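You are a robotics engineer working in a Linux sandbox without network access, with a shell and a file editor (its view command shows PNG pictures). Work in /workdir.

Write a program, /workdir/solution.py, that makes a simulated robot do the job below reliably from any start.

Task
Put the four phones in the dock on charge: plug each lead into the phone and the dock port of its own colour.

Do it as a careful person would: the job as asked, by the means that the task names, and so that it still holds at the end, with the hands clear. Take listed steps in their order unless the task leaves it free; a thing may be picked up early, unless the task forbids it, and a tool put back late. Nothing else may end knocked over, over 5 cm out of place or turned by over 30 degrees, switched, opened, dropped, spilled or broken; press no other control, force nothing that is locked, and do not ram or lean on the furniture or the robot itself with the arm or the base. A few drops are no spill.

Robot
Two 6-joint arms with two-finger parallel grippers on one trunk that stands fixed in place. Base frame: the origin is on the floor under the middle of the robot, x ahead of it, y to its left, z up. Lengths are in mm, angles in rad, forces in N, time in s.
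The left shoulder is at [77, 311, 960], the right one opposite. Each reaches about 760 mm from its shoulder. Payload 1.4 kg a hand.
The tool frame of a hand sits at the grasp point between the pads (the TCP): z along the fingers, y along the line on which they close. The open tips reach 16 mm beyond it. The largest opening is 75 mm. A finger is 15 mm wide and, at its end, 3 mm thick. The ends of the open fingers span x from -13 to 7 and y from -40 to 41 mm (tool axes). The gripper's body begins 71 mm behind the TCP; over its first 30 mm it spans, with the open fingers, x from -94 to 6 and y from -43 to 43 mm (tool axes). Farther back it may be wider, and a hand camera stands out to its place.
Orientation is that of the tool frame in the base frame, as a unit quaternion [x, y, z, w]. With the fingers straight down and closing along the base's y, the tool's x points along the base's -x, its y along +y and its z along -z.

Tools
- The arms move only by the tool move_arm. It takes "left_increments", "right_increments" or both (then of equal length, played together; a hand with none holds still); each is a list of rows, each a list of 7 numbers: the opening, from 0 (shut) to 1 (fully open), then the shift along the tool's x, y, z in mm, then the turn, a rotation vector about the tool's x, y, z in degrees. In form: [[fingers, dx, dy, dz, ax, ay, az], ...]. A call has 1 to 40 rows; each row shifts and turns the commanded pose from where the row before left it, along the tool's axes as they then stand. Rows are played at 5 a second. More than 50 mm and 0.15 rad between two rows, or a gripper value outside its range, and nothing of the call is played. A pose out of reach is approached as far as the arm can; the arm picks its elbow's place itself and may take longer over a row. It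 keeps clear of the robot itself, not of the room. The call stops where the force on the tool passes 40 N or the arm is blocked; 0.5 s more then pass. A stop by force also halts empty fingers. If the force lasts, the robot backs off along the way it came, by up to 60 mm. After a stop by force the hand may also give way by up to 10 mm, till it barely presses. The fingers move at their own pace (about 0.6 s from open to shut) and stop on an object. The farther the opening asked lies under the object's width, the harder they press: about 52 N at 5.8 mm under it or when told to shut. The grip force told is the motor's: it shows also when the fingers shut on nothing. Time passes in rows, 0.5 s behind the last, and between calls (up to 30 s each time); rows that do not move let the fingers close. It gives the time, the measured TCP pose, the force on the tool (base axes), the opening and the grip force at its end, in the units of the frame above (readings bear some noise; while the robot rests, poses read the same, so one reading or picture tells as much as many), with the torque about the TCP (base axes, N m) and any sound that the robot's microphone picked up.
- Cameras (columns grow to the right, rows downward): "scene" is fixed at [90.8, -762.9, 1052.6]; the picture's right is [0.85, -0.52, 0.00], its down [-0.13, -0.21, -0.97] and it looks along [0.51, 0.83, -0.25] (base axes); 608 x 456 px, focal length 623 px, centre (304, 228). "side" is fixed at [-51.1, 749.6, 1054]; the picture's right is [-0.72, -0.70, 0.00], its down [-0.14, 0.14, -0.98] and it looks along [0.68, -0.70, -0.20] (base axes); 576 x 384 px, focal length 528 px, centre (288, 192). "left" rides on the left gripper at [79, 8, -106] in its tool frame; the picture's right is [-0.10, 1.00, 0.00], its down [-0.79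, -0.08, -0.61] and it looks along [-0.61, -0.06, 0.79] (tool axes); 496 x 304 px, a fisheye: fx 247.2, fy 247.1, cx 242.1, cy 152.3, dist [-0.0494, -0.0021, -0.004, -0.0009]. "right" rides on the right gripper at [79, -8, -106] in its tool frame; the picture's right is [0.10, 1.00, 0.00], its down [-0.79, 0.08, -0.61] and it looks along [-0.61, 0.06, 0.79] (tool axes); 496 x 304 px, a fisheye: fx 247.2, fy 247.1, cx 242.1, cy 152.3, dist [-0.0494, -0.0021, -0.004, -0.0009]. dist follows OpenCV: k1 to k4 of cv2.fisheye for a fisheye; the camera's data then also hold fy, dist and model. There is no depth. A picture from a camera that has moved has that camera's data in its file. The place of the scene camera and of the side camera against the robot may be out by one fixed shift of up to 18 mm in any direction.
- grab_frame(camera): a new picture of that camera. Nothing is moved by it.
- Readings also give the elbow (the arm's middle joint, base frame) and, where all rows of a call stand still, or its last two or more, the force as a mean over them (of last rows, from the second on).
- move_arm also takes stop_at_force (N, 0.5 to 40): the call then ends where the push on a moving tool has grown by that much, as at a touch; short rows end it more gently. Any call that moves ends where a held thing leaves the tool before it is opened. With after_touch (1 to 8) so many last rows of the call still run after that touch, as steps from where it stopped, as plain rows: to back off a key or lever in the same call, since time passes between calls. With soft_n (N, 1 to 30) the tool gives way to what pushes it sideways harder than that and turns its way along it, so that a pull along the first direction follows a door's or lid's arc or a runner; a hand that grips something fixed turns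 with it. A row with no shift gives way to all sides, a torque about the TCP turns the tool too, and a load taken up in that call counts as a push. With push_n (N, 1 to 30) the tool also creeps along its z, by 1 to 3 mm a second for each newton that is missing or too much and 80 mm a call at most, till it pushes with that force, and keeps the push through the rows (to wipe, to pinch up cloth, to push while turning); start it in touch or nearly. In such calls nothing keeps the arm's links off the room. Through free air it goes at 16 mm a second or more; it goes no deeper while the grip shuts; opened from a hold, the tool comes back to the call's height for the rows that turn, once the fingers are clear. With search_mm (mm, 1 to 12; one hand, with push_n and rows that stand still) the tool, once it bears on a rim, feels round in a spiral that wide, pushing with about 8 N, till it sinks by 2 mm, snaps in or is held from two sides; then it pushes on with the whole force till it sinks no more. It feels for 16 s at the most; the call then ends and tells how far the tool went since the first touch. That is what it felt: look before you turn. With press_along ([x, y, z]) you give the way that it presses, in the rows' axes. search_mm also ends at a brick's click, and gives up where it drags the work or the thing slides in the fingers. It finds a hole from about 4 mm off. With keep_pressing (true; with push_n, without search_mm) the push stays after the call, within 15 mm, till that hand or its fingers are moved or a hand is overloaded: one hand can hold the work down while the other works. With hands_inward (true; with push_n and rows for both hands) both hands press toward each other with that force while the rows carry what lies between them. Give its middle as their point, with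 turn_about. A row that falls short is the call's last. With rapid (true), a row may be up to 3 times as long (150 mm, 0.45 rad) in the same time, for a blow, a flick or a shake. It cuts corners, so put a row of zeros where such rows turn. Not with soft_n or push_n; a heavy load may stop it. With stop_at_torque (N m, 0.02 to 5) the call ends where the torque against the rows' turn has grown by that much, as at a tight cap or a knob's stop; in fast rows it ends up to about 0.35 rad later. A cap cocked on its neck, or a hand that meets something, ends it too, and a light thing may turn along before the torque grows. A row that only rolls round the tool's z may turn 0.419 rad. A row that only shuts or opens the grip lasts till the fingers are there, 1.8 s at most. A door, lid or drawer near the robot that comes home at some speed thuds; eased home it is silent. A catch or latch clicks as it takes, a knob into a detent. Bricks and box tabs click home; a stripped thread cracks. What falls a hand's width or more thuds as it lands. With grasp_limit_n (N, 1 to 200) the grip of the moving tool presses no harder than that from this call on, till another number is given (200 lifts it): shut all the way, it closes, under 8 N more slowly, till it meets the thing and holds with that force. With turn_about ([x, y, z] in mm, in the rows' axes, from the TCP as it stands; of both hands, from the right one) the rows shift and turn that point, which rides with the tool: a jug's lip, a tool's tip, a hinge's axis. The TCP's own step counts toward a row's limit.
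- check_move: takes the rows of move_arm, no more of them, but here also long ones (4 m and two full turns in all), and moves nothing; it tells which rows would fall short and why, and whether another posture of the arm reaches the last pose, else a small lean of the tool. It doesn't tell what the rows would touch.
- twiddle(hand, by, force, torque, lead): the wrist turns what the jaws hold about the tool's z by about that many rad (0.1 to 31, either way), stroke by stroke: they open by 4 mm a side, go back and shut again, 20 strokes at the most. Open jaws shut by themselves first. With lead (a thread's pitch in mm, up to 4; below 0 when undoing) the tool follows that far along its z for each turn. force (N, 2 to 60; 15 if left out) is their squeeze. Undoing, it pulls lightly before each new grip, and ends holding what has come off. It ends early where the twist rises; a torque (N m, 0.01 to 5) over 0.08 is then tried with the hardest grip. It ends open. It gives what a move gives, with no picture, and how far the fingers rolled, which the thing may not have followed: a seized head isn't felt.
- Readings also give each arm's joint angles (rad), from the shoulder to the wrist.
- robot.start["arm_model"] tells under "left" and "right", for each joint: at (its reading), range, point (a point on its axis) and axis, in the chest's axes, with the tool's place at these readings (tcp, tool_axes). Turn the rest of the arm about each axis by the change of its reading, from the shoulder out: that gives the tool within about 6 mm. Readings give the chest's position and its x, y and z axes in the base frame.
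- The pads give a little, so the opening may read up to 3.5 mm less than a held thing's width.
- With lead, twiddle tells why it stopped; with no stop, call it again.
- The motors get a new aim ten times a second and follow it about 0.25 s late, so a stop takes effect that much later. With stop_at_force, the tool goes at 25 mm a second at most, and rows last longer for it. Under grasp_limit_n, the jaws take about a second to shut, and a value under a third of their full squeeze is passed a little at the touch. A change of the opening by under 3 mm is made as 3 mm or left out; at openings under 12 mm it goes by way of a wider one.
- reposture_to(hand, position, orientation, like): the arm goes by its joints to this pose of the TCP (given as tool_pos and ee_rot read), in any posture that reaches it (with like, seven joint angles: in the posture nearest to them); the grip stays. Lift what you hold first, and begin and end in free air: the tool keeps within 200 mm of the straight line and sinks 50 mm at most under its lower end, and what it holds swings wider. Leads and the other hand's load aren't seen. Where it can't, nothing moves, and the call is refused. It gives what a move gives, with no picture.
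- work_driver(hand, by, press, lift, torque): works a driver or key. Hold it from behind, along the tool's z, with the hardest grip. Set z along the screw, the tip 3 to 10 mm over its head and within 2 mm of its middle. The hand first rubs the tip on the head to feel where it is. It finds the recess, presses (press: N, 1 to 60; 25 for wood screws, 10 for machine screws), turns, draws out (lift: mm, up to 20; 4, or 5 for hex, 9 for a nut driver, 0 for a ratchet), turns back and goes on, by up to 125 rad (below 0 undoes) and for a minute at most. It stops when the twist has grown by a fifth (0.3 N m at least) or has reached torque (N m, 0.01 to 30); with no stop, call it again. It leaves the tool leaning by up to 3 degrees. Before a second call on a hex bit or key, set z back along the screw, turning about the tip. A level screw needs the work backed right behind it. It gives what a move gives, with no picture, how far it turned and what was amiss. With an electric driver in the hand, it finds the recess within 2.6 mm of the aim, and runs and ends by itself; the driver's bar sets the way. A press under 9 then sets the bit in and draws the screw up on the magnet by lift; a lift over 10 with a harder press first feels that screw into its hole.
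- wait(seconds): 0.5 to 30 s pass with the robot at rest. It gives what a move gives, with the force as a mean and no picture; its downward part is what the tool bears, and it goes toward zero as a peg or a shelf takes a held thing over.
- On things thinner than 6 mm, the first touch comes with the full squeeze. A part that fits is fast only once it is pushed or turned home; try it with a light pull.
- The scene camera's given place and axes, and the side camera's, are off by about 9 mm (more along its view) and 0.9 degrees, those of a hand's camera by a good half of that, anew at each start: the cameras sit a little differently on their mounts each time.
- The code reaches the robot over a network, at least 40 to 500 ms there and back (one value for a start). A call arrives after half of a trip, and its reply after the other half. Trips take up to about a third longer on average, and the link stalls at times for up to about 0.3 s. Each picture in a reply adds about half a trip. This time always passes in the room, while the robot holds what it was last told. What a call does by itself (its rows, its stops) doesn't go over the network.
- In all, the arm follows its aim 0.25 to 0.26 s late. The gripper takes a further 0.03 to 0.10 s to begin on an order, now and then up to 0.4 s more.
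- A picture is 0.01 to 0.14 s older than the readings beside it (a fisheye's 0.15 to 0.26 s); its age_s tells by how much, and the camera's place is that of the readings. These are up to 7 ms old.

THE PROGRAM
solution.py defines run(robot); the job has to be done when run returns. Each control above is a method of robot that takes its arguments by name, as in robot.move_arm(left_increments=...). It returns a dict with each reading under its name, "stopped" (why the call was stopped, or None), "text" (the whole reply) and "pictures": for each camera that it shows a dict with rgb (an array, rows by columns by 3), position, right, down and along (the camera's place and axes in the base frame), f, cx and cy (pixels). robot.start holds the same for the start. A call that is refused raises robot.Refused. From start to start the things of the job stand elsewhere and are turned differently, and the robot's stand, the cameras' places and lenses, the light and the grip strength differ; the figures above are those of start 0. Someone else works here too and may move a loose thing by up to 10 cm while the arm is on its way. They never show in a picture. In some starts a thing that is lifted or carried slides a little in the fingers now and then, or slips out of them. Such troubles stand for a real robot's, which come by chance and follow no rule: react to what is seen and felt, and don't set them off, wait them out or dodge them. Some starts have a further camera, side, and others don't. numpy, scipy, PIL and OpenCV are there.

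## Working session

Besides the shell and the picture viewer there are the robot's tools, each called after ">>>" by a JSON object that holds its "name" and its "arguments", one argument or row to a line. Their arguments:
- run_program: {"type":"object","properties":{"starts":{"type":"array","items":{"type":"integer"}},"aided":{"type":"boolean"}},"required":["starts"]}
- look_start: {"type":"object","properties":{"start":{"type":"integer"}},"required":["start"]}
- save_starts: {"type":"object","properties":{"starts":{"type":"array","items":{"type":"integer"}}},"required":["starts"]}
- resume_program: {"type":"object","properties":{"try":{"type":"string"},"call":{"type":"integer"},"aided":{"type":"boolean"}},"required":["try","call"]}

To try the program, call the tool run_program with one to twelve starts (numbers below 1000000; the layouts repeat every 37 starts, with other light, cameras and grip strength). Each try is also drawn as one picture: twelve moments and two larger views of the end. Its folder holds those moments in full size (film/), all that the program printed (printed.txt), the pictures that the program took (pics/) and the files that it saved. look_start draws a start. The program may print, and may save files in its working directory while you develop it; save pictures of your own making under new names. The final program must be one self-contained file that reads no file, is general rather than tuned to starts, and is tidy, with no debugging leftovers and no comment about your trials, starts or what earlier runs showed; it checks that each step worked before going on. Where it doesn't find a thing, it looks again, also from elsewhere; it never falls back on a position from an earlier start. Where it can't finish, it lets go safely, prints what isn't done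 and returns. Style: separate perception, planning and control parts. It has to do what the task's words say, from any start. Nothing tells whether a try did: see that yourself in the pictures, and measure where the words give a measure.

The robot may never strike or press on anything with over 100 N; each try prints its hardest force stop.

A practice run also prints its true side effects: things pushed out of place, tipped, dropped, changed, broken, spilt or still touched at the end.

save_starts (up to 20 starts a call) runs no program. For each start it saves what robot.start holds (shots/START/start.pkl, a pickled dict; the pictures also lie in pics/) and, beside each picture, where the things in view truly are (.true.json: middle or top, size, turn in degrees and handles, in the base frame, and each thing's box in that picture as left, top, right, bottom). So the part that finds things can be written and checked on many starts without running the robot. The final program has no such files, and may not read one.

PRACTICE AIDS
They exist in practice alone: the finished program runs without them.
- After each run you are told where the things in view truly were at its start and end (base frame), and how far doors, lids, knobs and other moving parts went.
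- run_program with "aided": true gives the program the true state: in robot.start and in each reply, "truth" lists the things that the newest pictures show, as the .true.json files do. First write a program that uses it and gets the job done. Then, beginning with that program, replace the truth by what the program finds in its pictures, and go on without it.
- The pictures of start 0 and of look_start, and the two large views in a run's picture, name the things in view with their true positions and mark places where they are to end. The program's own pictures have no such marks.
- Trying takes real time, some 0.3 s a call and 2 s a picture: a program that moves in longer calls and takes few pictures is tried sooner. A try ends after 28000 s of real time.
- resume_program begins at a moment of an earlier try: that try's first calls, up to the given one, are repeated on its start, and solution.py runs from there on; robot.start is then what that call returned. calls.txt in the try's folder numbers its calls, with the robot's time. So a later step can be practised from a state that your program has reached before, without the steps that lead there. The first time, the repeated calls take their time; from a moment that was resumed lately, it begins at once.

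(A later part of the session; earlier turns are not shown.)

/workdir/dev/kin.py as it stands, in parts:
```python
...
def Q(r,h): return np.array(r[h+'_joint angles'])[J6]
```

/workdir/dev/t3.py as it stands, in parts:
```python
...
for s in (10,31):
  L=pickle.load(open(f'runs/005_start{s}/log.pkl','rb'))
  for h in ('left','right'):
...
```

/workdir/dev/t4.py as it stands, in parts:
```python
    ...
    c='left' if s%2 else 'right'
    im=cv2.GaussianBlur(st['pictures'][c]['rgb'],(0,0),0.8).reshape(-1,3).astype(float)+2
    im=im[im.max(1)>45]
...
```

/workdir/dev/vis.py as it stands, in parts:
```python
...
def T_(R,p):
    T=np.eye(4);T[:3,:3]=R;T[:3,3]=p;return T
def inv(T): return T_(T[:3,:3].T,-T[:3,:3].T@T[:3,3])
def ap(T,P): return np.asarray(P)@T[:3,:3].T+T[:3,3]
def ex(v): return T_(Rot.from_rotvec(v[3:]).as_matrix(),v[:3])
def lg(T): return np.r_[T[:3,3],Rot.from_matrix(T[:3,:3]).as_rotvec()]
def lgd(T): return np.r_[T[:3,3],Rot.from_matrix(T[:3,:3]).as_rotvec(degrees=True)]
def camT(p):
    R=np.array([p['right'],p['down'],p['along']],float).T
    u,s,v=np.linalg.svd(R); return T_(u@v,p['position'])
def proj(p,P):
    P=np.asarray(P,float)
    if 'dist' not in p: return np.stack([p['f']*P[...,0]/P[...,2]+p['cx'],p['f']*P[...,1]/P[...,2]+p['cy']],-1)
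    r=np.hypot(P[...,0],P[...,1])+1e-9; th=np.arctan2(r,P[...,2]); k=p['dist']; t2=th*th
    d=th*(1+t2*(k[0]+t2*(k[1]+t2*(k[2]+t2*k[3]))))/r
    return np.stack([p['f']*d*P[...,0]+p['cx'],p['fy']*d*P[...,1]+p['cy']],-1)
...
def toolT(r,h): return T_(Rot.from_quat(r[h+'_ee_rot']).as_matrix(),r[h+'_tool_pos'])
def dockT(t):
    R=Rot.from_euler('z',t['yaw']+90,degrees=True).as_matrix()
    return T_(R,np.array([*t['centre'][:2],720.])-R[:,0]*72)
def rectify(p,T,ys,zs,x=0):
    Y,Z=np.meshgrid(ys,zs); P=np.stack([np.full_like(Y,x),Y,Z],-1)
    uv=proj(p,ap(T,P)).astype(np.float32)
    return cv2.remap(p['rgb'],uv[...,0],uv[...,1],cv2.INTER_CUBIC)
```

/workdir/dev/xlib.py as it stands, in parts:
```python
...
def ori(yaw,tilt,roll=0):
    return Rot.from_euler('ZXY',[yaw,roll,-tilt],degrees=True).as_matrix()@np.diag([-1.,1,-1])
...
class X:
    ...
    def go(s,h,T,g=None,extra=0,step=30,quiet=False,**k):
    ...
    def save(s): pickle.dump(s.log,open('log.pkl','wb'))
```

View /workdir/v/a.png

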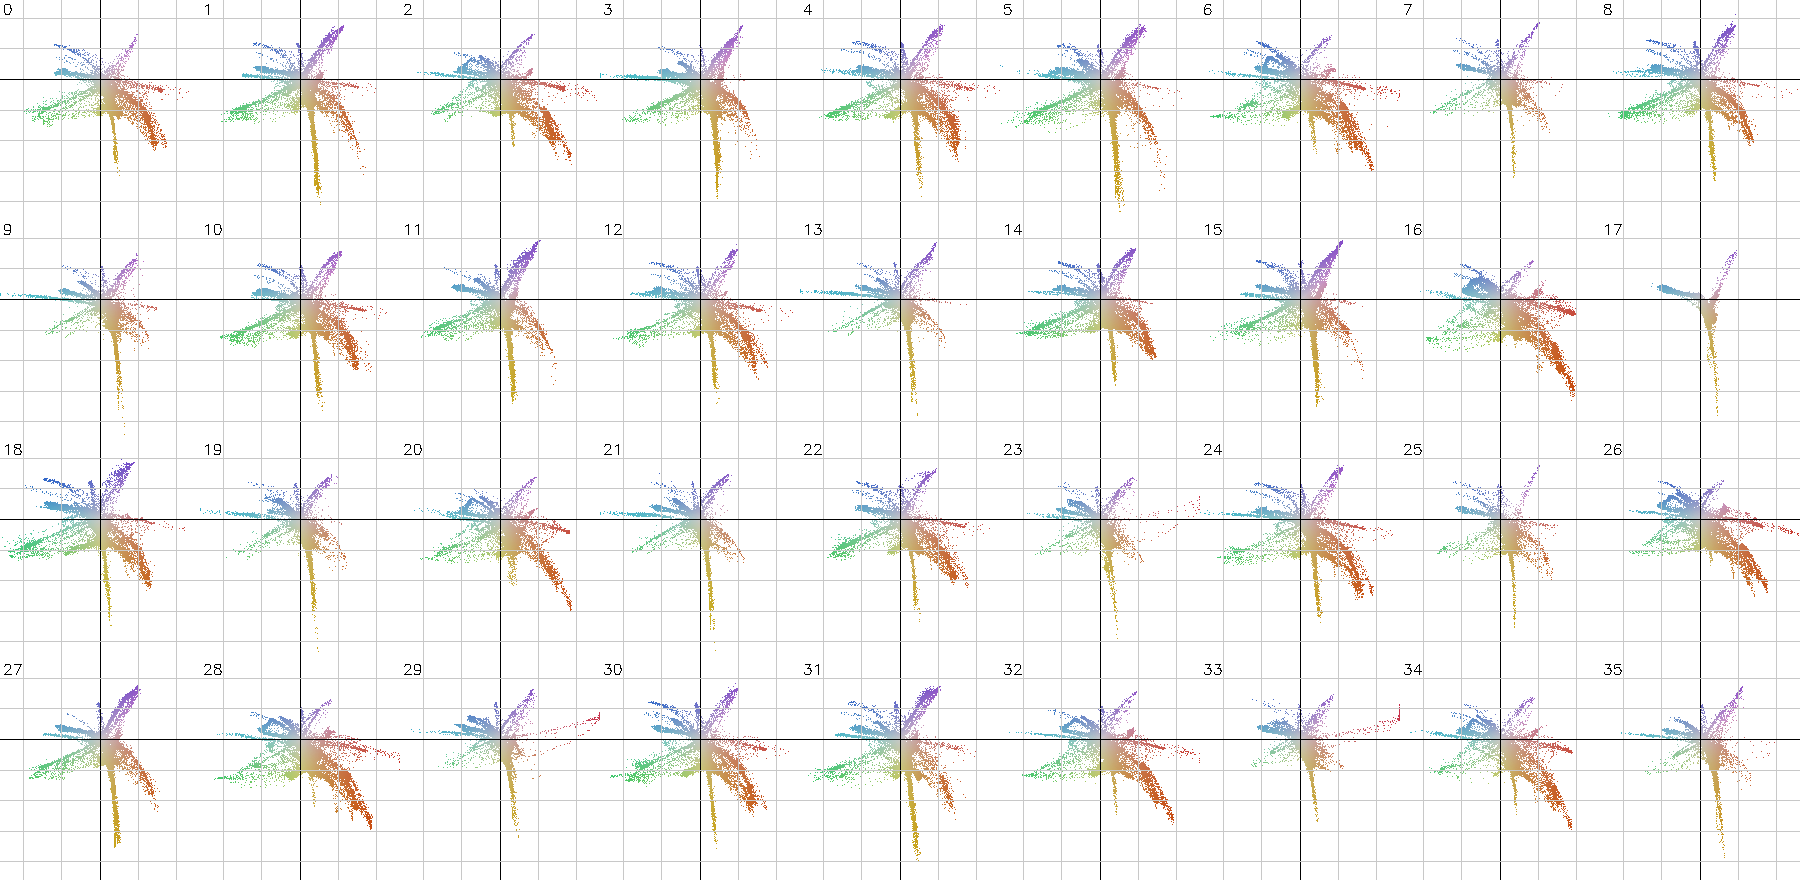

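View /workdir/v/b.png

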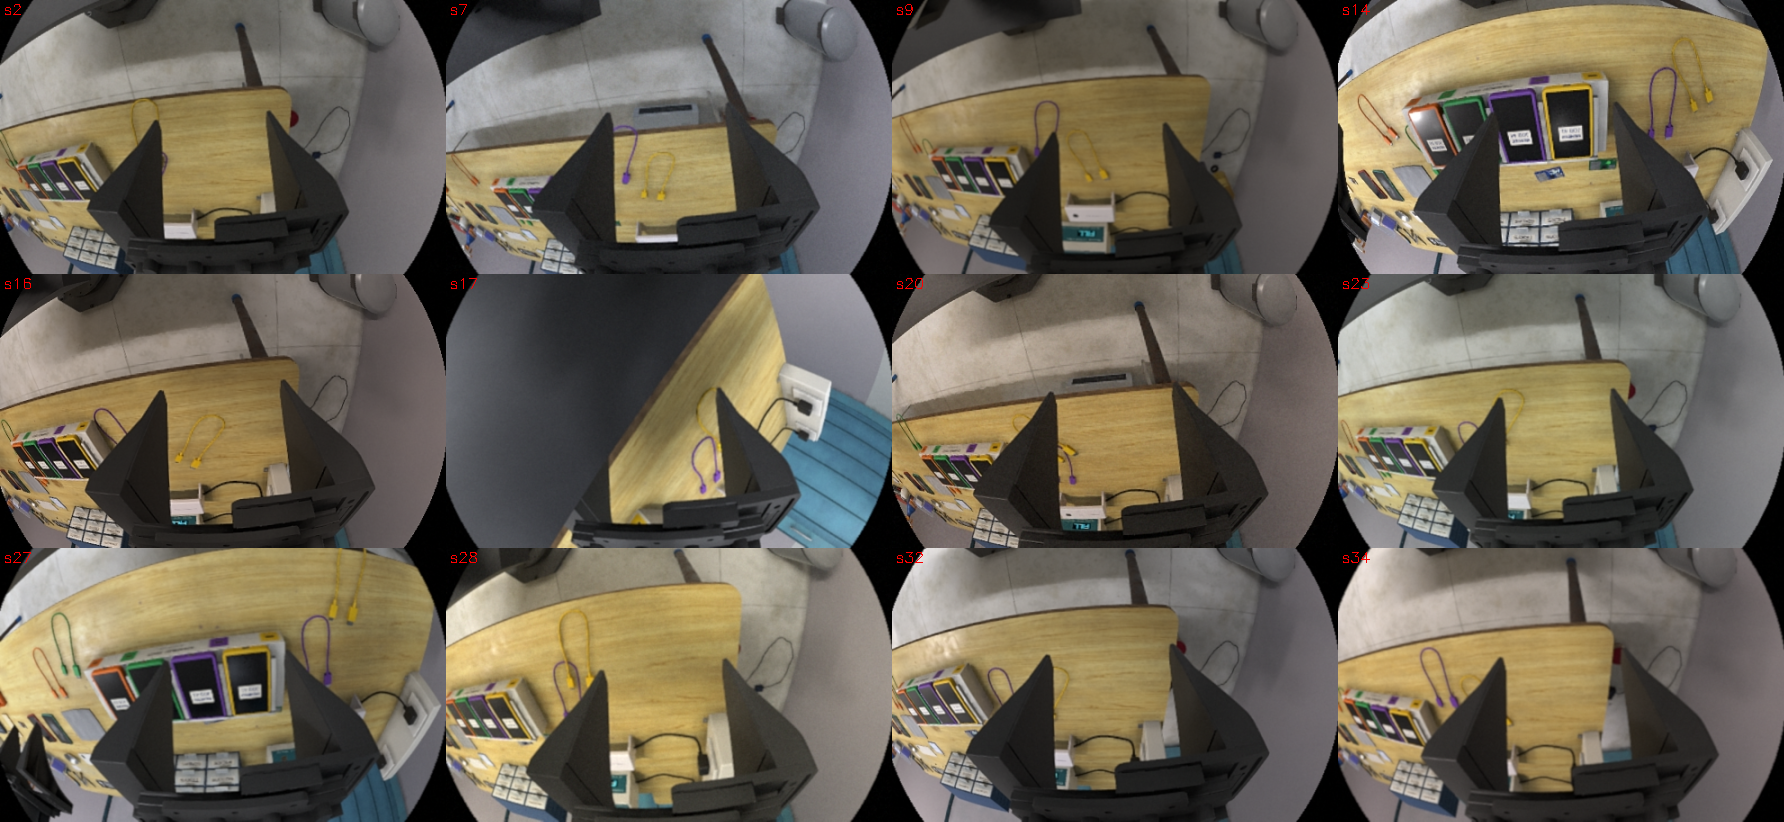

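```bash
cd /workdir; cat > dev/fit.py <<'E'
from kin import *
COL=['yellow','purple','green','orange']
PROTO=np.array([[.2,-1.55],[.42,.75],[-.8,-.5],[.72,-1.1],[0,0],[.14,-.6],[-.55,.12],[-.45,.5],[.8,-.2],[-.25,-.55]])
class Pic:
    def __init__(s,p):
        s.p=p; s.rgb=p['rgb'].astype(np.float32); s.T=camT(p)
        sm=cv2.GaussianBlur(s.rgb,(0,0),.7)+3
        ab=np.log(sm[...,[0,2]]/sm[...,1:2])
        d=((ab[:,:,None]-PROTO)**2).sum(-1)/(2*.22**2); e=np.exp(-(d-d.min(-1,keepdims=True)))
        s.like=(e/e.sum(-1,keepdims=True))[...,:4].astype(np.float32)
        s.lit=cv2.erode((cv2.GaussianBlur(s.rgb.max(-1),(0,0),1.5)>9).astype(np.uint8),np.ones((7,7),np.uint8),borderValue=0)
    def at(s,im,uv):
        sh=uv.shape[:-1]; u=uv.reshape(-1,2).astype(np.float32); n=len(u); u=np.vstack([u,np.zeros((-n%512,2),np.float32)]).reshape(-1,512,2)
        o=cv2.remap(im,u,None,cv2.INTER_LINEAR); return o.reshape(-1,*im.shape[2:])[:n].reshape(*sh,*im.shape[2:])
RGB=np.exp(np.c_[PROTO[:4,0],np.zeros(4),PROTO[:4,1]]); CH=RGB-RGB.mean(1,keepdims=True); CH/=np.linalg.norm(CH,axis=1,keepdims=True)
def rect(c,u,v,hu,hv,nu,nv,sign,m=2.5):
    c,u,v=map(np.array,(c,u,v)); P=[];N=[];Tn=[]
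    for a,b,ha,hb,n in ((u,v,hu,hv,nv),(v,u,hv,hu,nu)):
        for sg in (1,-1):
            for t in np.linspace(-1,1,n)*(hb-min(m,hb*.7)) if n>1 else [0]*n:
                P.append(c+a*sg*ha+b*t);N.append(a*sg*sign);Tn.append(b)
    return np.array(P,float),np.array(N,float),np.array(Tn,float)
G0=dict(y1=82,y2=164,zs=22,hs=15,hv=15,zp=22,pw=7.3,ph=3.5,p1=41,p2=123,zf=49.5,fw=5.3,fh=2.6,xf=.5,sx=69.5,sl=64,sw=31.5,zt=58)
X_,Y_,Z_=np.eye(3)
def model(g):
    out=[]
    for c,(y,yp) in enumerate(zip((g['y2'],g['y1'],-g['y1'],-g['y2']),(g['p2'],g['p1'],-g['p1'],-g['p2']))):
        for k,r in enumerate((rect([0,y,g['zs']],Y_,Z_,g['hs'],g['hv'],8,8,1,4),rect([0,y,g['zp']],Y_,Z_,g['pw'],g['ph'],5,1,-1),
                  rect([g['xf'],yp,g['zf']],Y_,Z_,g['fw'],g['fh'],4,1,-1),rect([g['sx'],yp,g['zt']],X_,Y_,g['sl'],g['sw'],14,6,-1,6))):
            out.append((*r,np.full(len(r[0]),c),np.full(len(r[0]),k)))
    return [np.concatenate(a) for a in zip(*out)]
def edges(pic,T,P,N,Tn,col,L):
    uv=proj(pic.p,ap(T,P)); t=proj(pic.p,ap(T,P+Tn))-uv; n=np.stack([t[:,1],-t[:,0]],1); n/=np.linalg.norm(n,axis=1,keepdims=True)+1e-9
    sc=((proj(pic.p,ap(T,P+N))-uv)*n).sum(1); n*=np.sign(sc)[:,None]
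    ts=np.arange(-L-3,L+3.01,.5); tt=t/np.linalg.norm(t,axis=1,keepdims=True)
    S=uv[:,None]+ts[None,:,None]*n[:,None]
    prof=(pic.at(pic.rgb,S)+pic.at(pic.rgb,S+tt[:,None])+pic.at(pic.rgb,S-tt[:,None]))/3
    f=(prof*CH[col][:,None]).sum(-1); lk=np.take_along_axis(pic.at(pic.like,S),col[:,None,None],2)[...,0]
    from scipy.ndimage import gaussian_filter1d
    g=-gaussian_filter1d(f,1.5,axis=1,order=1)*2
    ok=np.zeros_like(g,bool); ok[:,6:-6]=(lk[:,2:-10]>.3)&(g[:,6:-6]>=g[:,5:-7])&(g[:,6:-6]>g[:,7:-5])&(f[:,10:-2]<.6*f[:,2:-10])
    sco=np.where(ok,g*np.exp(-.5*(ts/(L*.8))**2),0); i=np.clip(sco.argmax(1),1,len(ts)-2); r=np.arange(len(i))
    a,b,c=g[r,i-1],g[r,i],g[r,i+1]; off=ts[i]+.5*np.clip(.5*(a-c)/np.minimum(a-2*b+c,-1e-6),-1,1)
    good=(sco[r,i]>1.5)&(pic.at(pic.lit,uv)>0)
    return uv+off[:,None]*n,n,good,np.abs(sc)
def coarse(pic,T,g):
    pts=[]
    for c,(y,yp) in enumerate(zip((164,82,-82,-164),(123,41,-41,-123))):
        for dy in (-22,-11,0,11,22):
            for dz in (-19,-10,10,19): pts.append((0,y+dy,22+dz,c,1 if abs(dy)<15 and abs(dz)<15 else -.4))
        for dy in (-28,-18,-10,10,18,28): pts.append((0,yp+dy,51,c,1)); pts.append((15,yp+dy*.8,58,c,-.5))
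        for xx in range(10,135,20):
            for sg in (1,-1): pts.append((xx,yp+sg*34,57,c,.5))
    pts=np.array(pts,float); c=pts[:,3].astype(int); best=(-1e9,)
    lk=cv2.GaussianBlur(pic.like,(0,0),1.); lk=np.pad(lk,((1,1),(1,1),(0,0)))
    a=np.radians(np.arange(-8,8.1,.7)); RV=np.array([[i,j,0] for i in a for j in a]); Rm=Rot.from_rotvec(RV).as_matrix()
    for roll in np.radians(np.arange(-6,6.1,1.5)):
      for dz in (-.06,0,.06):
        Rr=Rot.from_rotvec([0,0,roll]).as_matrix(); T1=T_(Rr,[0,0,0])@T; T1[2,3]+=dz*abs(ap(T,[0,0,30])[2])
        uv=np.rint(proj(pic.p,np.einsum('kij,nj->kni',Rm,ap(T1,pts[:,:3])))).astype(int)+1
        sc=lk[np.clip(uv[...,1],0,lk.shape[0]-1),np.clip(uv[...,0],0,lk.shape[1]-1),c]@pts[:,4]; k=sc.argmax()
        if sc[k]>best[0]: best=(sc[k],T_(Rm[k],[0,0,0])@T1)
    return best
def fitdock(pic,T0,g,Ls=(7,5,3,2,1.5),T=None):
    P,N,Tn,col,kind=model(g)
    if T is None: s,T=coarse(pic,T0,g)
    for L in Ls:
        q,n,good,sc=edges(pic,T,P,N,Tn,col,L)
        good&=np.where(kind==0,sc>.15,np.where(kind==3,sc>.3,(sc>.9)&(L<3)))
        def res(v):
            T1=ex(v*[1,1,1,.01,.01,.01])@T
            return np.r_[((proj(pic.p,ap(T1,P[good]))-q[good])*n[good]).sum(1),lg(T1@inv(T0))*[.02,.02,.02,4,4,4]]
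        r=least_squares(res,np.zeros(6),loss='cauchy',f_scale=max(.4,L/5)); T=ex(r.x*[1,1,1,.01,.01,.01])@T
    return T,(q,n,good),r.fun[:-6]
def draw(pic,T,P,q,good,k=2):
    im=cv2.resize((255*(pic.rgb/255)**.7).astype(np.uint8),None,fx=k,fy=k,interpolation=cv2.INTER_CUBIC)
    for u,qq,g_ in zip(proj(pic.p,ap(T,P)),q,good):
        cv2.circle(im,tuple(np.int32(((u+.5)*k-.5)*16)),12,(255,255,255) if g_ else (255,0,0),-1,cv2.LINE_AA,4)
    return im[...,::-1]
def views(run):
    L=pickle.load(open(run+'/log.pkl','rb')); out=[]; TT={}
    for k,r in L:
        for t in r.get('truth',[]): TT[t['name']]=t
        if k!='pic': last=r; continue
        for c,p in r['pictures'].items():
            if c in('left','right'): out.append((c,p,last))
    return L[0][1],TT,out
E
cat > dev/t5.py <<'E'
import sys; sys.path.insert(0,'dev')
from fit import *
np.set_printoptions(precision=2,suppress=True,linewidth=220)
V=[]
for s in (10,31):
    st,TT,vs=views(f'runs/005_start{s}'); D=dockT(TT['charging dock'])
    for c,p,r in vs:
        pic=Pic(p); T0=inv(pic.T)@D; T,m,res=fitdock(pic,T0,G0); V.append([s,c,pic,r,T0,T,m,res,D])
g=dict(G0)
for it in range(3):
    use=[v for v in V if (np.abs(v[7])<.7).sum()>90]
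    keys=[k for k in g if k not in('zs','p2')]
    def res(x):
        gg=dict(g); gg.update(zip(keys,x[:len(keys)])); P=model(gg)[0]; o=[]
        for i,v in enumerate(use):
            T=ex(x[len(keys)+6*i:][:6]*[1,1,1,.01,.01,.01])@v[5]; q,n,good=v[6]; o.append(((proj(v[2].p,ap(T,P[good]))-q[good])*n[good]).sum(1))
        return np.concatenate(o)
    from scipy.sparse import lil_matrix
    ns=[v[6][2].sum() for v in use]; S=lil_matrix((sum(ns),len(keys)+6*len(use))); S[:,:len(keys)]=1
    for i,n in enumerate(ns): S[sum(ns[:i]):sum(ns[:i+1]),len(keys)+6*i:len(keys)+6*i+6]=1
    r=least_squares(res,np.r_[[g[k] for k in keys],np.zeros(6*len(use))],jac_sparsity=S,loss='cauchy',f_scale=.4,x_scale='jac',max_nfev=40)
    g.update(zip(keys,r.x[:len(keys)])); print(len(use),{k:round(float(v),2) for k,v in g.items()},np.median(np.abs(r.fun)))
    for v in V: v[5],v[6],v[7]=fitdock(v[2],v[4],g,(3,2,1.5),v[5])
for s,c,pic,r,T0,T,m,res,D in V:
    M=toolT(r,c); true=D@inv(T)@inv(pic.T)@M
    print(s,c[0],(np.abs(res)<.7).sum(),len(res),'%.2f'%np.median(np.abs(res)),'tool err',lgd(inv(M)@true),'q',Q(r,c))
cv2.imwrite('v/a.png',np.vstack([np.hstack([draw(V[i][2],V[i][5],model(g)[0],V[i][6][0],V[i][6][2])[:480] for i in ii]) for ii in ((0,5),(9,12))]))
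pickle.dump([(s,c,r,pic.p,T,D,(np.abs(res)<.7).sum()) for s,c,pic,r,T0,T,m,res,D in V],open('v/fits.pkl','wb'))
E
time python3 dev/t5.py | cut -c1-330 | awk 'NR<4 || NR%2==0'
```

```text
43 {'y1': 82.0, 'y2': 164.0, 'zs': 22.0, 'hs': 15.0, 'hv': 15.0, 'zp': 22.0, 'pw': 7.3, 'ph': 3.5, 'p1': 41.0, 'p2': 123.0, 'zf': 49.5, 'fw': 5.3, 'fh': 3.38, 'xf': 0.5, 'sx': 69.5, 'sl': 64.0, 'sw': 31.5, 'zt': 58.0} 0.2582027726061174
45 {'y1': 82.0, 'y2': 163.77, 'zs': 22.0, 'hs': 14.97, 'hv': 14.64, 'zp': 22.78, 'pw': 7.35, 'ph': 3.55, 'p1': 41.13, 'p2': 123.0, 'zf': 50.29, 'fw': 5.53, 'fh': 4.21, 'xf': -0.14, 'sx': 69.72, 'sl': 63.78, 'sw': 30.75, 'zt': 58.72} 0.1527011814127265
54 {'y1': 81.97, 'y2': 163.74, 'zs': 22.0, 'hs': 14.98, 'hv': 14.62, 'zp': 22.79, 'pw': 7.35, 'ph': 3.54, 'p1': 41.06, 'p2': 123.0, 'zf': 50.32, 'fw': 5.52, 'fh': 4.24, 'xf': -0.17, 'sx': 69.79, 'sl': 63.74, 'sw': 30.42, 'zt': 58.71} 0.132871248691251
10 l 114 115 0.09 tool err [-15.13  -1.75  14.33   0.57   1.75   3.08] q [ 0.19 -0.04  2.05  0.88  1.62  0.18]
10 l 126 131 0.17 tool err [-14.25   0.49  11.93  -0.6    1.52   2.99] q [0.48 0.39 1.51 1.01 1.7  0.5 ]
10 l 1 1 0.00 tool err [-3.16  1.11 -2.1   0.11 -0.82 -0.6 ] q [-0.05  0.5   1.86  0.31  1.32 -0.47]
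10 l 47 47 0.12 tool err [-9.87 -2.72  7.3   0.3   1.04  2.19] q [-0.14  0.34  2.25  0.12  1.27 -0.57]
10 l 172 173 0.14 tool err [-13.73   0.04  14.55  -0.48   1.18   3.51] q [0.54 0.21 2.39 0.09 1.85 0.5 ]
10 l 182 182 0.09 tool err [-13.13   0.46  14.55  -0.66   1.14   3.59] q [0.6  0.39 2.23 0.08 1.87 0.56]
10 l 198 198 0.09 tool err [-14.02   2.22  15.52  -1.01   0.9    3.67] q [0.77 0.57 1.94 0.25 1.94 0.74]
10 l 112 112 0.12 tool err [-11.83   0.83  15.26  -0.36   1.27   3.37] q [ 0.66  0.47  2.24 -0.08  1.66  0.15]
10 l 200 200 0.10 tool err [-12.94   1.56  15.5   -0.96   0.69   3.8 ] q [0.77 0.71 1.81 0.23 1.94 0.73]
10 r 174 187 0.16 tool err [-1.21 -2.87  2.47 -0.74  2.63  4.3 ] q [0.44 0.39 1.5  1.   1.67 0.39]
10 r 21 22 0.05 tool err [ 13.02 -29.33 -13.13  -5.79  -1.03   5.53] q [-0.07  0.58  1.72  0.41  1.27 -0.56]
10 r 61 61 0.12 tool err [-1.63  2.88 -2.28 -2.53  0.42  5.34] q [-0.17  0.42  2.13  0.19  1.23 -0.67]
10 r 172 176 0.17 tool err [-1.08 -3.58  5.29 -1.22  3.02  3.56] q [0.45 0.2  2.4  0.06 1.77 0.37]
10 r 182 184 0.13 tool err [ 1.19 -5.17  4.98 -0.71  2.65  3.49] q [0.54 0.39 2.24 0.04 1.81 0.45]
10 r 203 206 0.14 tool err [ 1.13 -8.43  6.19  0.04  2.67  3.34] q [0.74 0.53 2.   0.19 1.9  0.63]
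10 r 141 144 0.10 tool err [ 5.84 -4.28  2.7  -1.71  1.87  3.84] q [ 0.6   0.46  2.26 -0.1   1.6   0.04]
10 r 190 190 0.12 tool err [ 1.56 -8.3   6.4   0.02  2.6   3.25] q [0.74 0.69 1.87 0.16 1.9  0.64]
31 l 156 165 0.13 tool err [-7.13  9.23 12.64 -1.16  0.95 -1.98] q [ 0.19 -0.05  2.05  0.88  1.62  0.18]
31 l 167 173 0.15 tool err [-4.01  7.13 11.77 -1.46  0.73 -2.09] q [0.14 0.45 1.44 1.   1.62 0.16]
31 l 8 9 0.03 tool err [-4.53  6.08 -2.89 -1.37 -0.95 -1.95] q [-0.3   0.8   1.35  0.6   1.21 -0.72]
31 l 51 54 0.17 tool err [ 0.83  5.42  9.56 -1.07  1.49 -2.71] q [-0.42  0.63  1.77  0.41  1.16 -0.84]
31 l 181 182 0.11 tool err [-3.78  6.97 13.61 -1.21  0.69 -2.09] q [0.07 0.27 2.33 0.02 1.62 0.09]
31 l 183 184 0.11 tool err [-3.8   7.52 13.37 -1.32  0.69 -2.04] q [0.19 0.41 2.21 0.01 1.68 0.2 ]
31 l 213 215 0.13 tool err [-4.07  8.19 13.56 -1.43 -0.19 -1.99] q [0.41 0.5  2.08 0.09 1.78 0.39]
31 l 136 139 0.11 tool err [-3.23  7.24 13.64 -1.23  0.83 -2.18] q [ 0.25  0.46  2.25 -0.08  1.45 -0.21]
31 l 196 196 0.10 tool err [-4.19  7.37 13.13 -1.38 -0.16 -1.93] q [0.44 0.65 1.96 0.07 1.8  0.42]
31 r 158 175 0.17 tool err [ 22.63 -12.86  15.37   5.6    5.75  -0.48] q [0.6  1.08 0.33 1.42 1.71 0.56]
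31 r 30 30 0.04 tool err [ 4.93 -0.29  3.78 -0.59  2.73  0.91] q [ 0.2   0.81  1.33  0.5   1.4  -0.31]
31 r 55 55 0.17 tool err [ 5.29  0.19 -0.87  0.21  3.71  1.51] q [ 0.16  0.59  1.86  0.2   1.37 -0.35]
31 r 161 164 0.16 tool err [ 1.09 -5.42  4.24  2.28  2.29 -0.65] q [0.67 0.56 1.84 0.3  1.87 0.56]
31 r 172 179 0.16 tool err [ 3.17 -6.19  3.93  2.68  1.68 -0.57] q [0.71 0.75 1.61 0.36 1.89 0.6 ]
31 r 206 206 0.17 tool err [ 3.52 -8.27  5.35  3.03  1.08 -0.73] q [0.84 0.96 1.21 0.59 1.93 0.73]
31 r 136 140 0.15 tool err [ 9.12 -6.09  2.46  1.82  3.02 -0.02] q [0.75 0.8  1.63 0.2  1.67 0.17]
31 r 185 185 0.14 tool err [ 5.42 -7.12  5.69  2.98  1.38 -0.84] q [0.83 1.14 1.   0.6  1.93 0.71]
real	0m35.500s
user	0m35.007s
sys	0m0.538s
```

View /workdir/v/a.png

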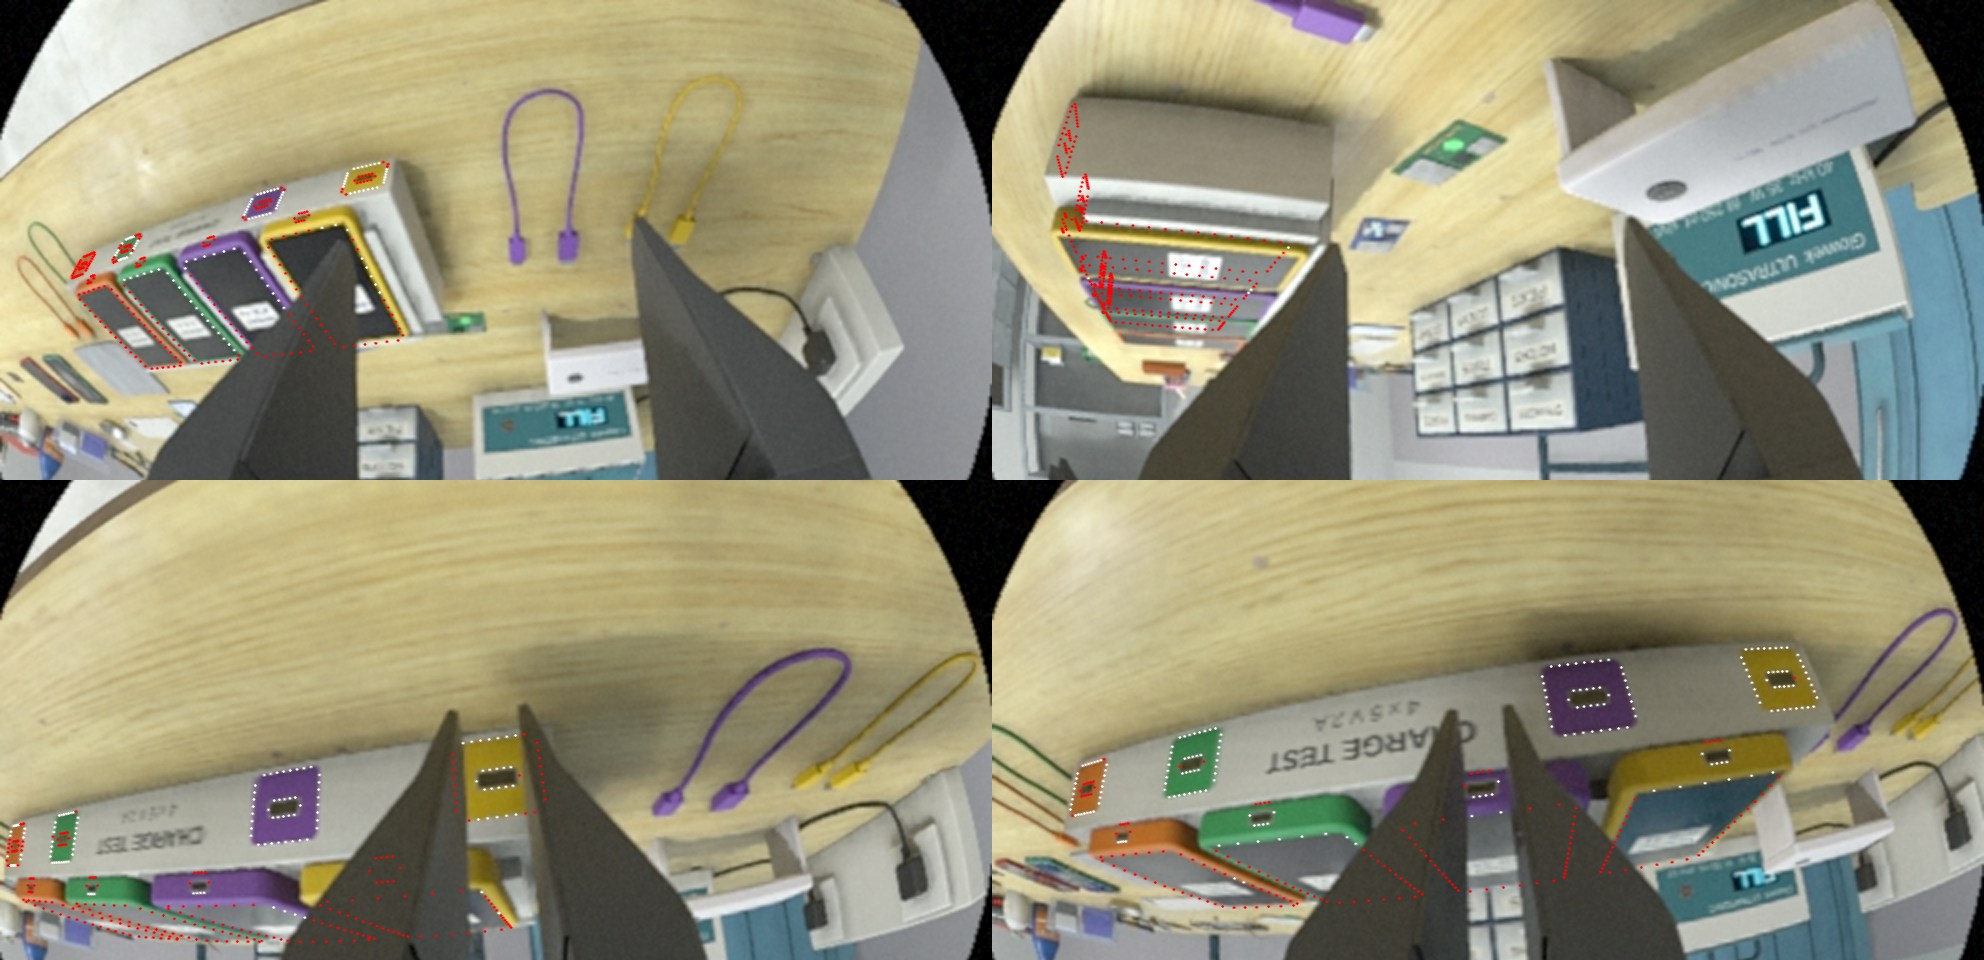

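```bash
cd /workdir; cat > dev/t6.py <<'E'
import sys; sys.path.insert(0,'dev')
from fit import *
F=pickle.load(open('v/fits.pkl','rb'))
rows=[]
for s in (10,31):
  tiles=[]
  for yc,zc in ((164,22),(82,22),(-82,22),(123,50),(41,50),(-41,50),(-123,50)):
    ims=[]
    for ss,c,r,p,T,D,n in F:
        cam=inv(T)[:3,3]
        if ss!=s or n<130 or cam[2]>130 or abs(cam[1]-yc)>95 or abs(cam[1]-yc)<28: continue
        ims.append(rectify(p,T,np.arange(yc+13,yc-13,-.1),np.arange(zc+11,zc-11,-.1)).astype(float))
    im=np.median(ims,0); im=np.clip(255*(im/im.max())**.7,0,255).astype(np.uint8)
    for k in range(-10,11,2):
        cv2.line(im,(0,110+k*10),(14 if k==0 else 6,110+k*10),(255,255,255)); cv2.line(im,(130+k*10,0),(130+k*10,14 if k==0 else 6),(255,255,255))
    cv2.circle(im,(130,110),2,(255,255,255),-1); tiles.append(im[:220,:260])
  rows.append(np.hstack(tiles))
top=np.vstack(rows)[...,::-1]
tl=[]
for ss,c,r,p,T,D,n in [F[i] for i in (0,9,15,30)]:
    im=p['rgb'][105:185,160:330] ; im=(255*(im/255)**.6).astype(np.uint8); tl.append(cv2.resize(im,None,fx=5.35,fy=5.35,interpolation=cv2.INTER_CUBIC)[...,::-1]); print(ss,c,r[c+'_gripper_width'],p['f'],p['cx'])
b=np.vstack([np.hstack(tl[:2]),np.hstack(tl[2:])])
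W=min(b.shape[1],top.shape[1]); cv2.imwrite('v/a.png',np.vstack([top[:,:W],b[:,:W]]))
print({(pickle.load(open(f'shots/{s}/start.pkl','rb'))['pictures'][c]['f']) for s in range(37) for c in('left','right')})
E
python3 dev/t6.py
```

```text
10 left 75.0 247.2 242.1
10 left 15.0 247.2 242.1
10 left 0.0 247.2 242.1
10 right 37.3 247.2 242.1
{247.2}
```

View /workdir/v/a.png

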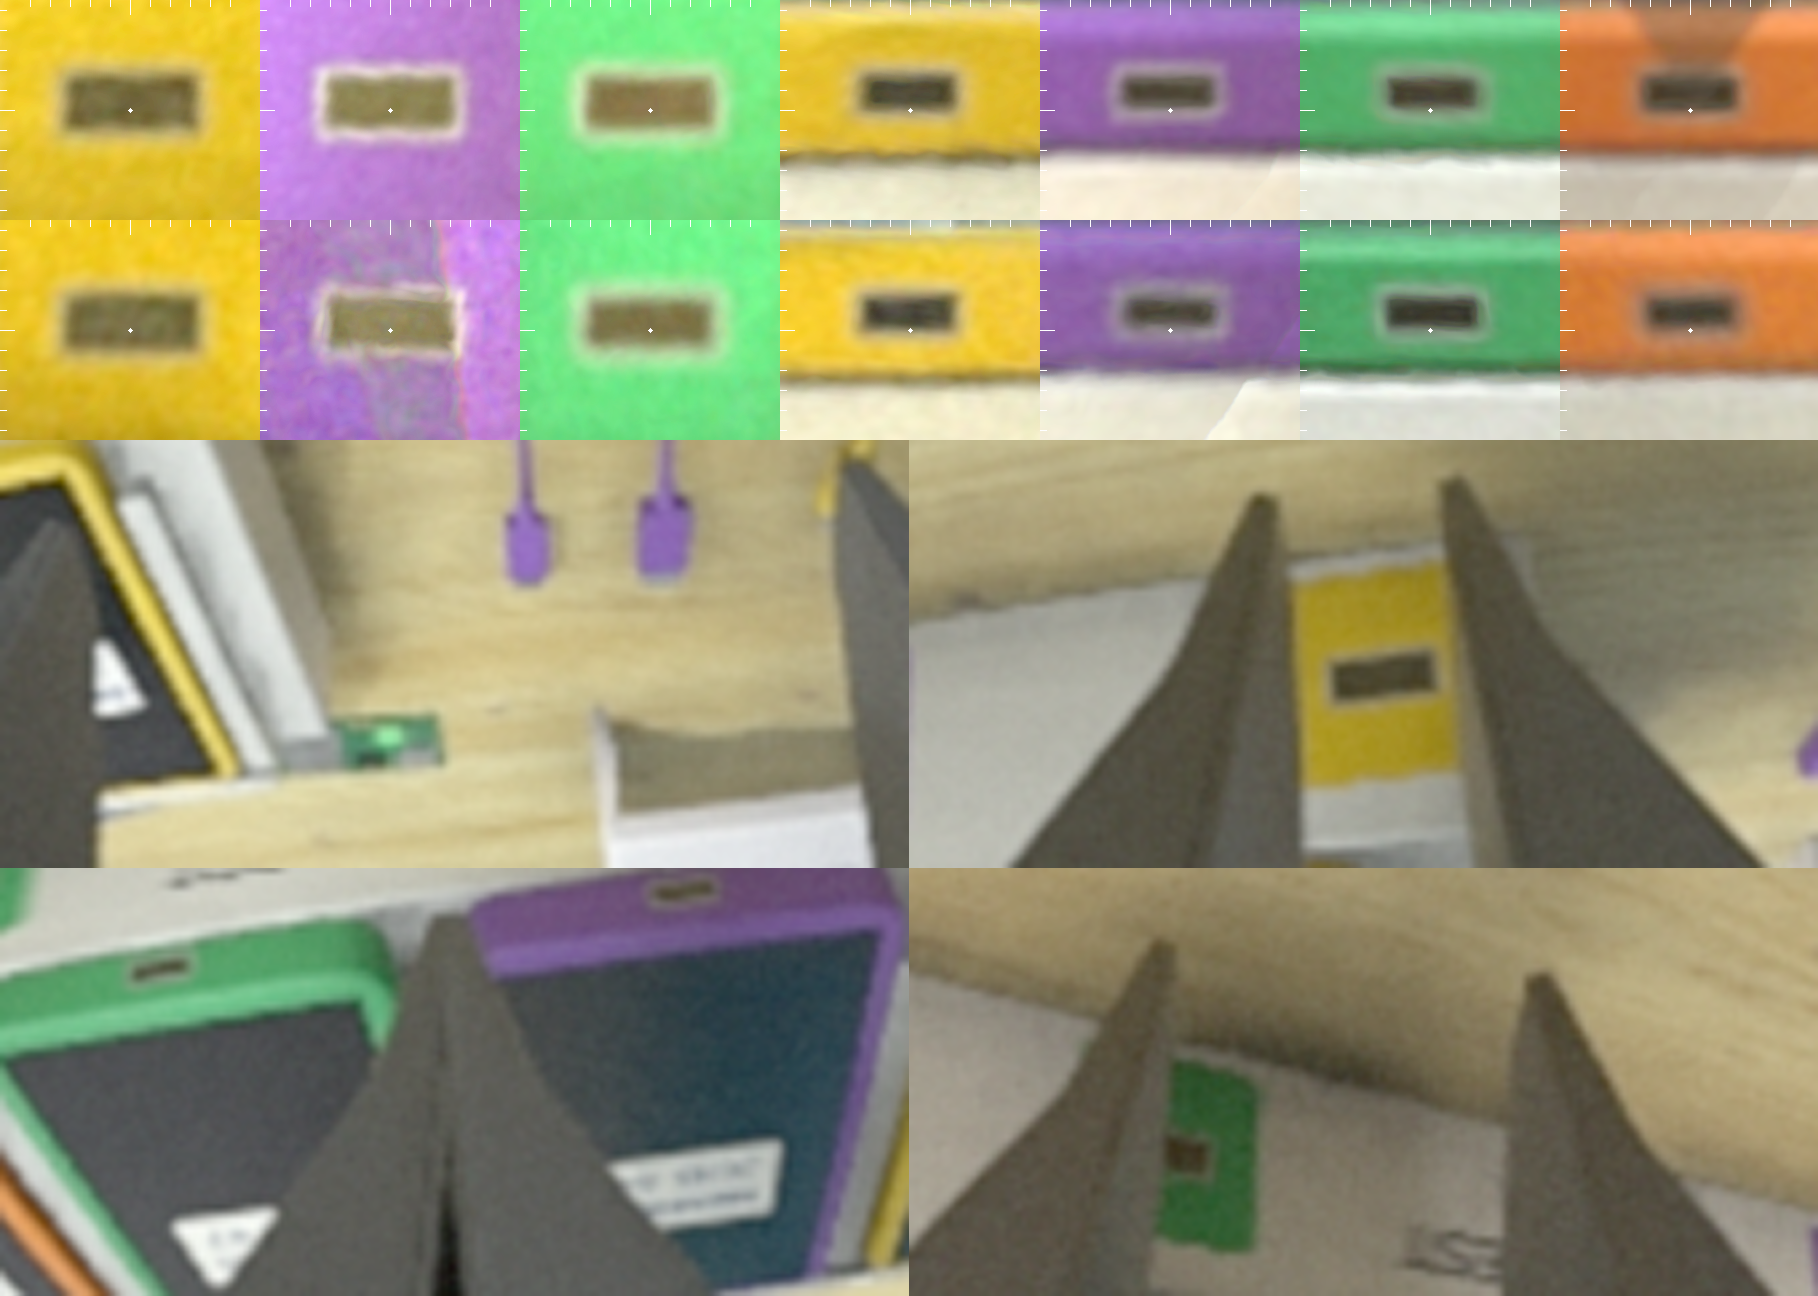

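```bash
cd /workdir; sed -i 's/^G0=.*/G0=dict(y1=82,y2=164,zs=21.2,hs=15,hv=14.65,zp=22,pw=7.35,ph=3.55,p1=41,p2=123,zf=51,fw=5.55,fh=2.6,xf=0,sx=69.8,sl=63.7,sw=30.5,zt=58)/' dev/fit.py
cat > solution.py <<'E'
import sys; sys.path.insert(0,'/workdir/dev')
from xlib import *
from kin import *
def run(robot):
    x=X(robot)
    x.go('left',T_(ori(0,15),[330,250,930]),quiet=True); x.go('right',T_(ori(0,15),[330,-250,930]),quiet=True)
    x.pic('left'); x.pic('right')
    for h,c in (('left','purple'),('right','green')):
        p=(np.array(x.T[f'wide {c} plug']['centre'])+x.T[f'slim {c} plug']['centre'])/2
        for d,yaw,tilt in (([0,0,70],0,0),([30,0,45],0,0),([0,0,45],0,20),([0,0,40],0,40),([-30,0,40],0,30),([0,0,50],35,30),([0,0,50],-35,30),([0,0,90],70,10),([0,0,90],-70,10),([0,0,130],0,0)):
            x.go(h,T_(ori(yaw,tilt),p+d),quiet=True,extra=2); x.pic(h)
        x.go(h,T_(ori(0,15),[330,250 if h=='left' else -250,930]),quiet=True)
    x.save()
E
```

```text
(no output)
```

>>> {"name": "run_program", "arguments": {
  "starts": [10],
  "aided": true
}}

```text
start 10: the program ran to its end; ended at 62 s after 46 calls; force stops 0; side effects: none; picture: runs/006_start10/film.png
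truly, at the start (base frame, mm): yellow lead middle [439.0, 392.0, 722.0]; wide yellow plug middle [527.0, 392.0, 724.0], turned -104.0 degrees; slim yellow plug middle [517.0, 351.0, 724.0], turned -104.0 degrees; purple lead middle [445.0, 279.0, 722.0]; wide purple plug middle [531.0, 293.0, 724.0], turned -94.0 degrees; slim purple plug middle [529.0, 251.0, 724.0], turned -94.0 degrees; green lead middle [424.0, -238.0, 722.0]; wide green plug middle [509.0, -215.0, 724.0], turned -88.0 degrees; slim green plug middle [511.0, -257.0, 724.0], turned -88.0 degrees; orange lead middle [457.0, -323.0, 722.0]; wide orange plug middle [542.0, -300.0, 724.0], turned -89.0 degrees; slim orange plug middle [543.0, -342.0, 724.0], turned -89.0 degrees; orange phone middle [501.0, -126.0, 771.0], turned -88.0 degrees; green phone middle [498.0, -44.0, 771.0], turned -88.0 degrees; purple phone middle [496.0, 38.0, 771.0], turned -88.0 degrees; charging dock middle [500.0, -3.0, 748.0], turned -88.0 degrees
truly, at the end (base frame, mm): yellow lead middle [439.0, 392.0, 722.0]; wide yellow plug middle [527.0, 392.0, 724.0], turned -104.0 degrees; slim yellow plug middle [517.0, 351.0, 724.0], turned -104.0 degrees; purple lead middle [445.0, 279.0, 722.0]; wide purple plug middle [531.0, 293.0, 724.0], turned -94.0 degrees; slim purple plug middle [529.0, 251.0, 724.0], turned -94.0 degrees; green lead middle [424.0, -238.0, 722.0]; wide green plug middle [509.0, -215.0, 724.0], turned -88.0 degrees; slim green plug middle [511.0, -257.0, 724.0], turned -88.0 degrees; orange lead middle [457.0, -323.0, 722.0]; wide orange plug middle [542.0, -300.0, 724.0], turned -89.0 degrees; slim orange plug middle [543.0, -342.0, 724.0], turned -89.0 degrees; orange phone middle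 [501.0, -126.0, 771.0], turned -88.0 degrees; yellow phone middle [493.0, 120.0, 771.0], turned -88.0 degrees; green phone middle [498.0, -44.0, 771.0], turned -88.0 degrees; purple phone middle [496.0, 38.0, 771.0], turned -88.0 degrees
truly, parts that move: curing lamp key slides from 0 (shut) to 2 (open) mm: -0 at the start, -0 to -0 on the way, -0 at the end
     ["left hand out of reach, approached as far as the arm can: row 2 (row 2: the arm can't take that pose from this posture; short by 15.0 mm and 0.0 rad)"]
```

```bash
cd /workdir; cat > dev/t7.py <<'E'
import sys; sys.path.insert(0,'dev')
from fit import *
np.set_printoptions(precision=2,suppress=True,linewidth=220)
st,TT,vs=views('runs/006_start10'); D=dockT(TT['charging dock'])
F=pickle.load(open('v/fits.pkl','rb'))
tiles=[];raw=[]
for h,col in (('left','purple'),('right','green')):
    E=np.median([lg(inv(camT(p))@D@inv(T)) for s,c,r,p,T,D,n in F if s==10 and c==h and n>130],0)
    t=TT[f'wide {col} plug']; Pl=T_(Rot.from_euler('z',t['yaw']+90,degrees=True).as_matrix(),[*t['centre'][:2],720])
    vv=[v for v in vs if v[0]==h][1:]
    for i in (0,1,2):
        c,p,r=vv[i]; C=camT(p)@ex(E); T=inv(C)@Pl
        X,Y=np.meshgrid(np.arange(-40,40,.15),np.arange(20,-60,-.15)); uv=proj(p,ap(T,np.stack([X,Y,X*0+8.5],-1))).astype(np.float32)
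        im=cv2.remap(p['rgb'],uv[...,0],uv[...,1],cv2.INTER_CUBIC); im=(255*(im/255)**.7).astype(np.uint8)
        for k in range(-40,40,5):
            for m in range(-60,20,5): cv2.circle(im,(int((k+40)/.15),int((20-m)/.15)),1,(255,0,0),-1)
        tiles.append(im); print(inv(T)[:3,3])
    for i in (5,7,8):
        c,p,r=vv[i]; C=camT(p)@ex(E); u=proj(p,ap(inv(C)@Pl,[0,-21,4])).astype(int)
        im=p['rgb'][max(0,u[1]-34):max(0,u[1]-34)+68,u[0]-53:u[0]+54]; raw.append(cv2.resize((255*(im/255)**.7).astype(np.uint8),(534,340),interpolation=cv2.INTER_CUBIC))
cv2.imwrite('v/a.png',np.vstack([np.hstack(tiles[:3]),np.hstack(tiles[3:]),np.hstack(raw[:3])])[...,::-1])
E
python3 dev/t7.py
```

```text
[-63.8  -14.38 168.21]
[-44.74 -13.24 153.52]
[-100.42  -15.94  124.99]
[-75.59 -27.33 178.78]
[-45.41 -28.38 151.87]
[-107.31  -27.51  120.88]
```

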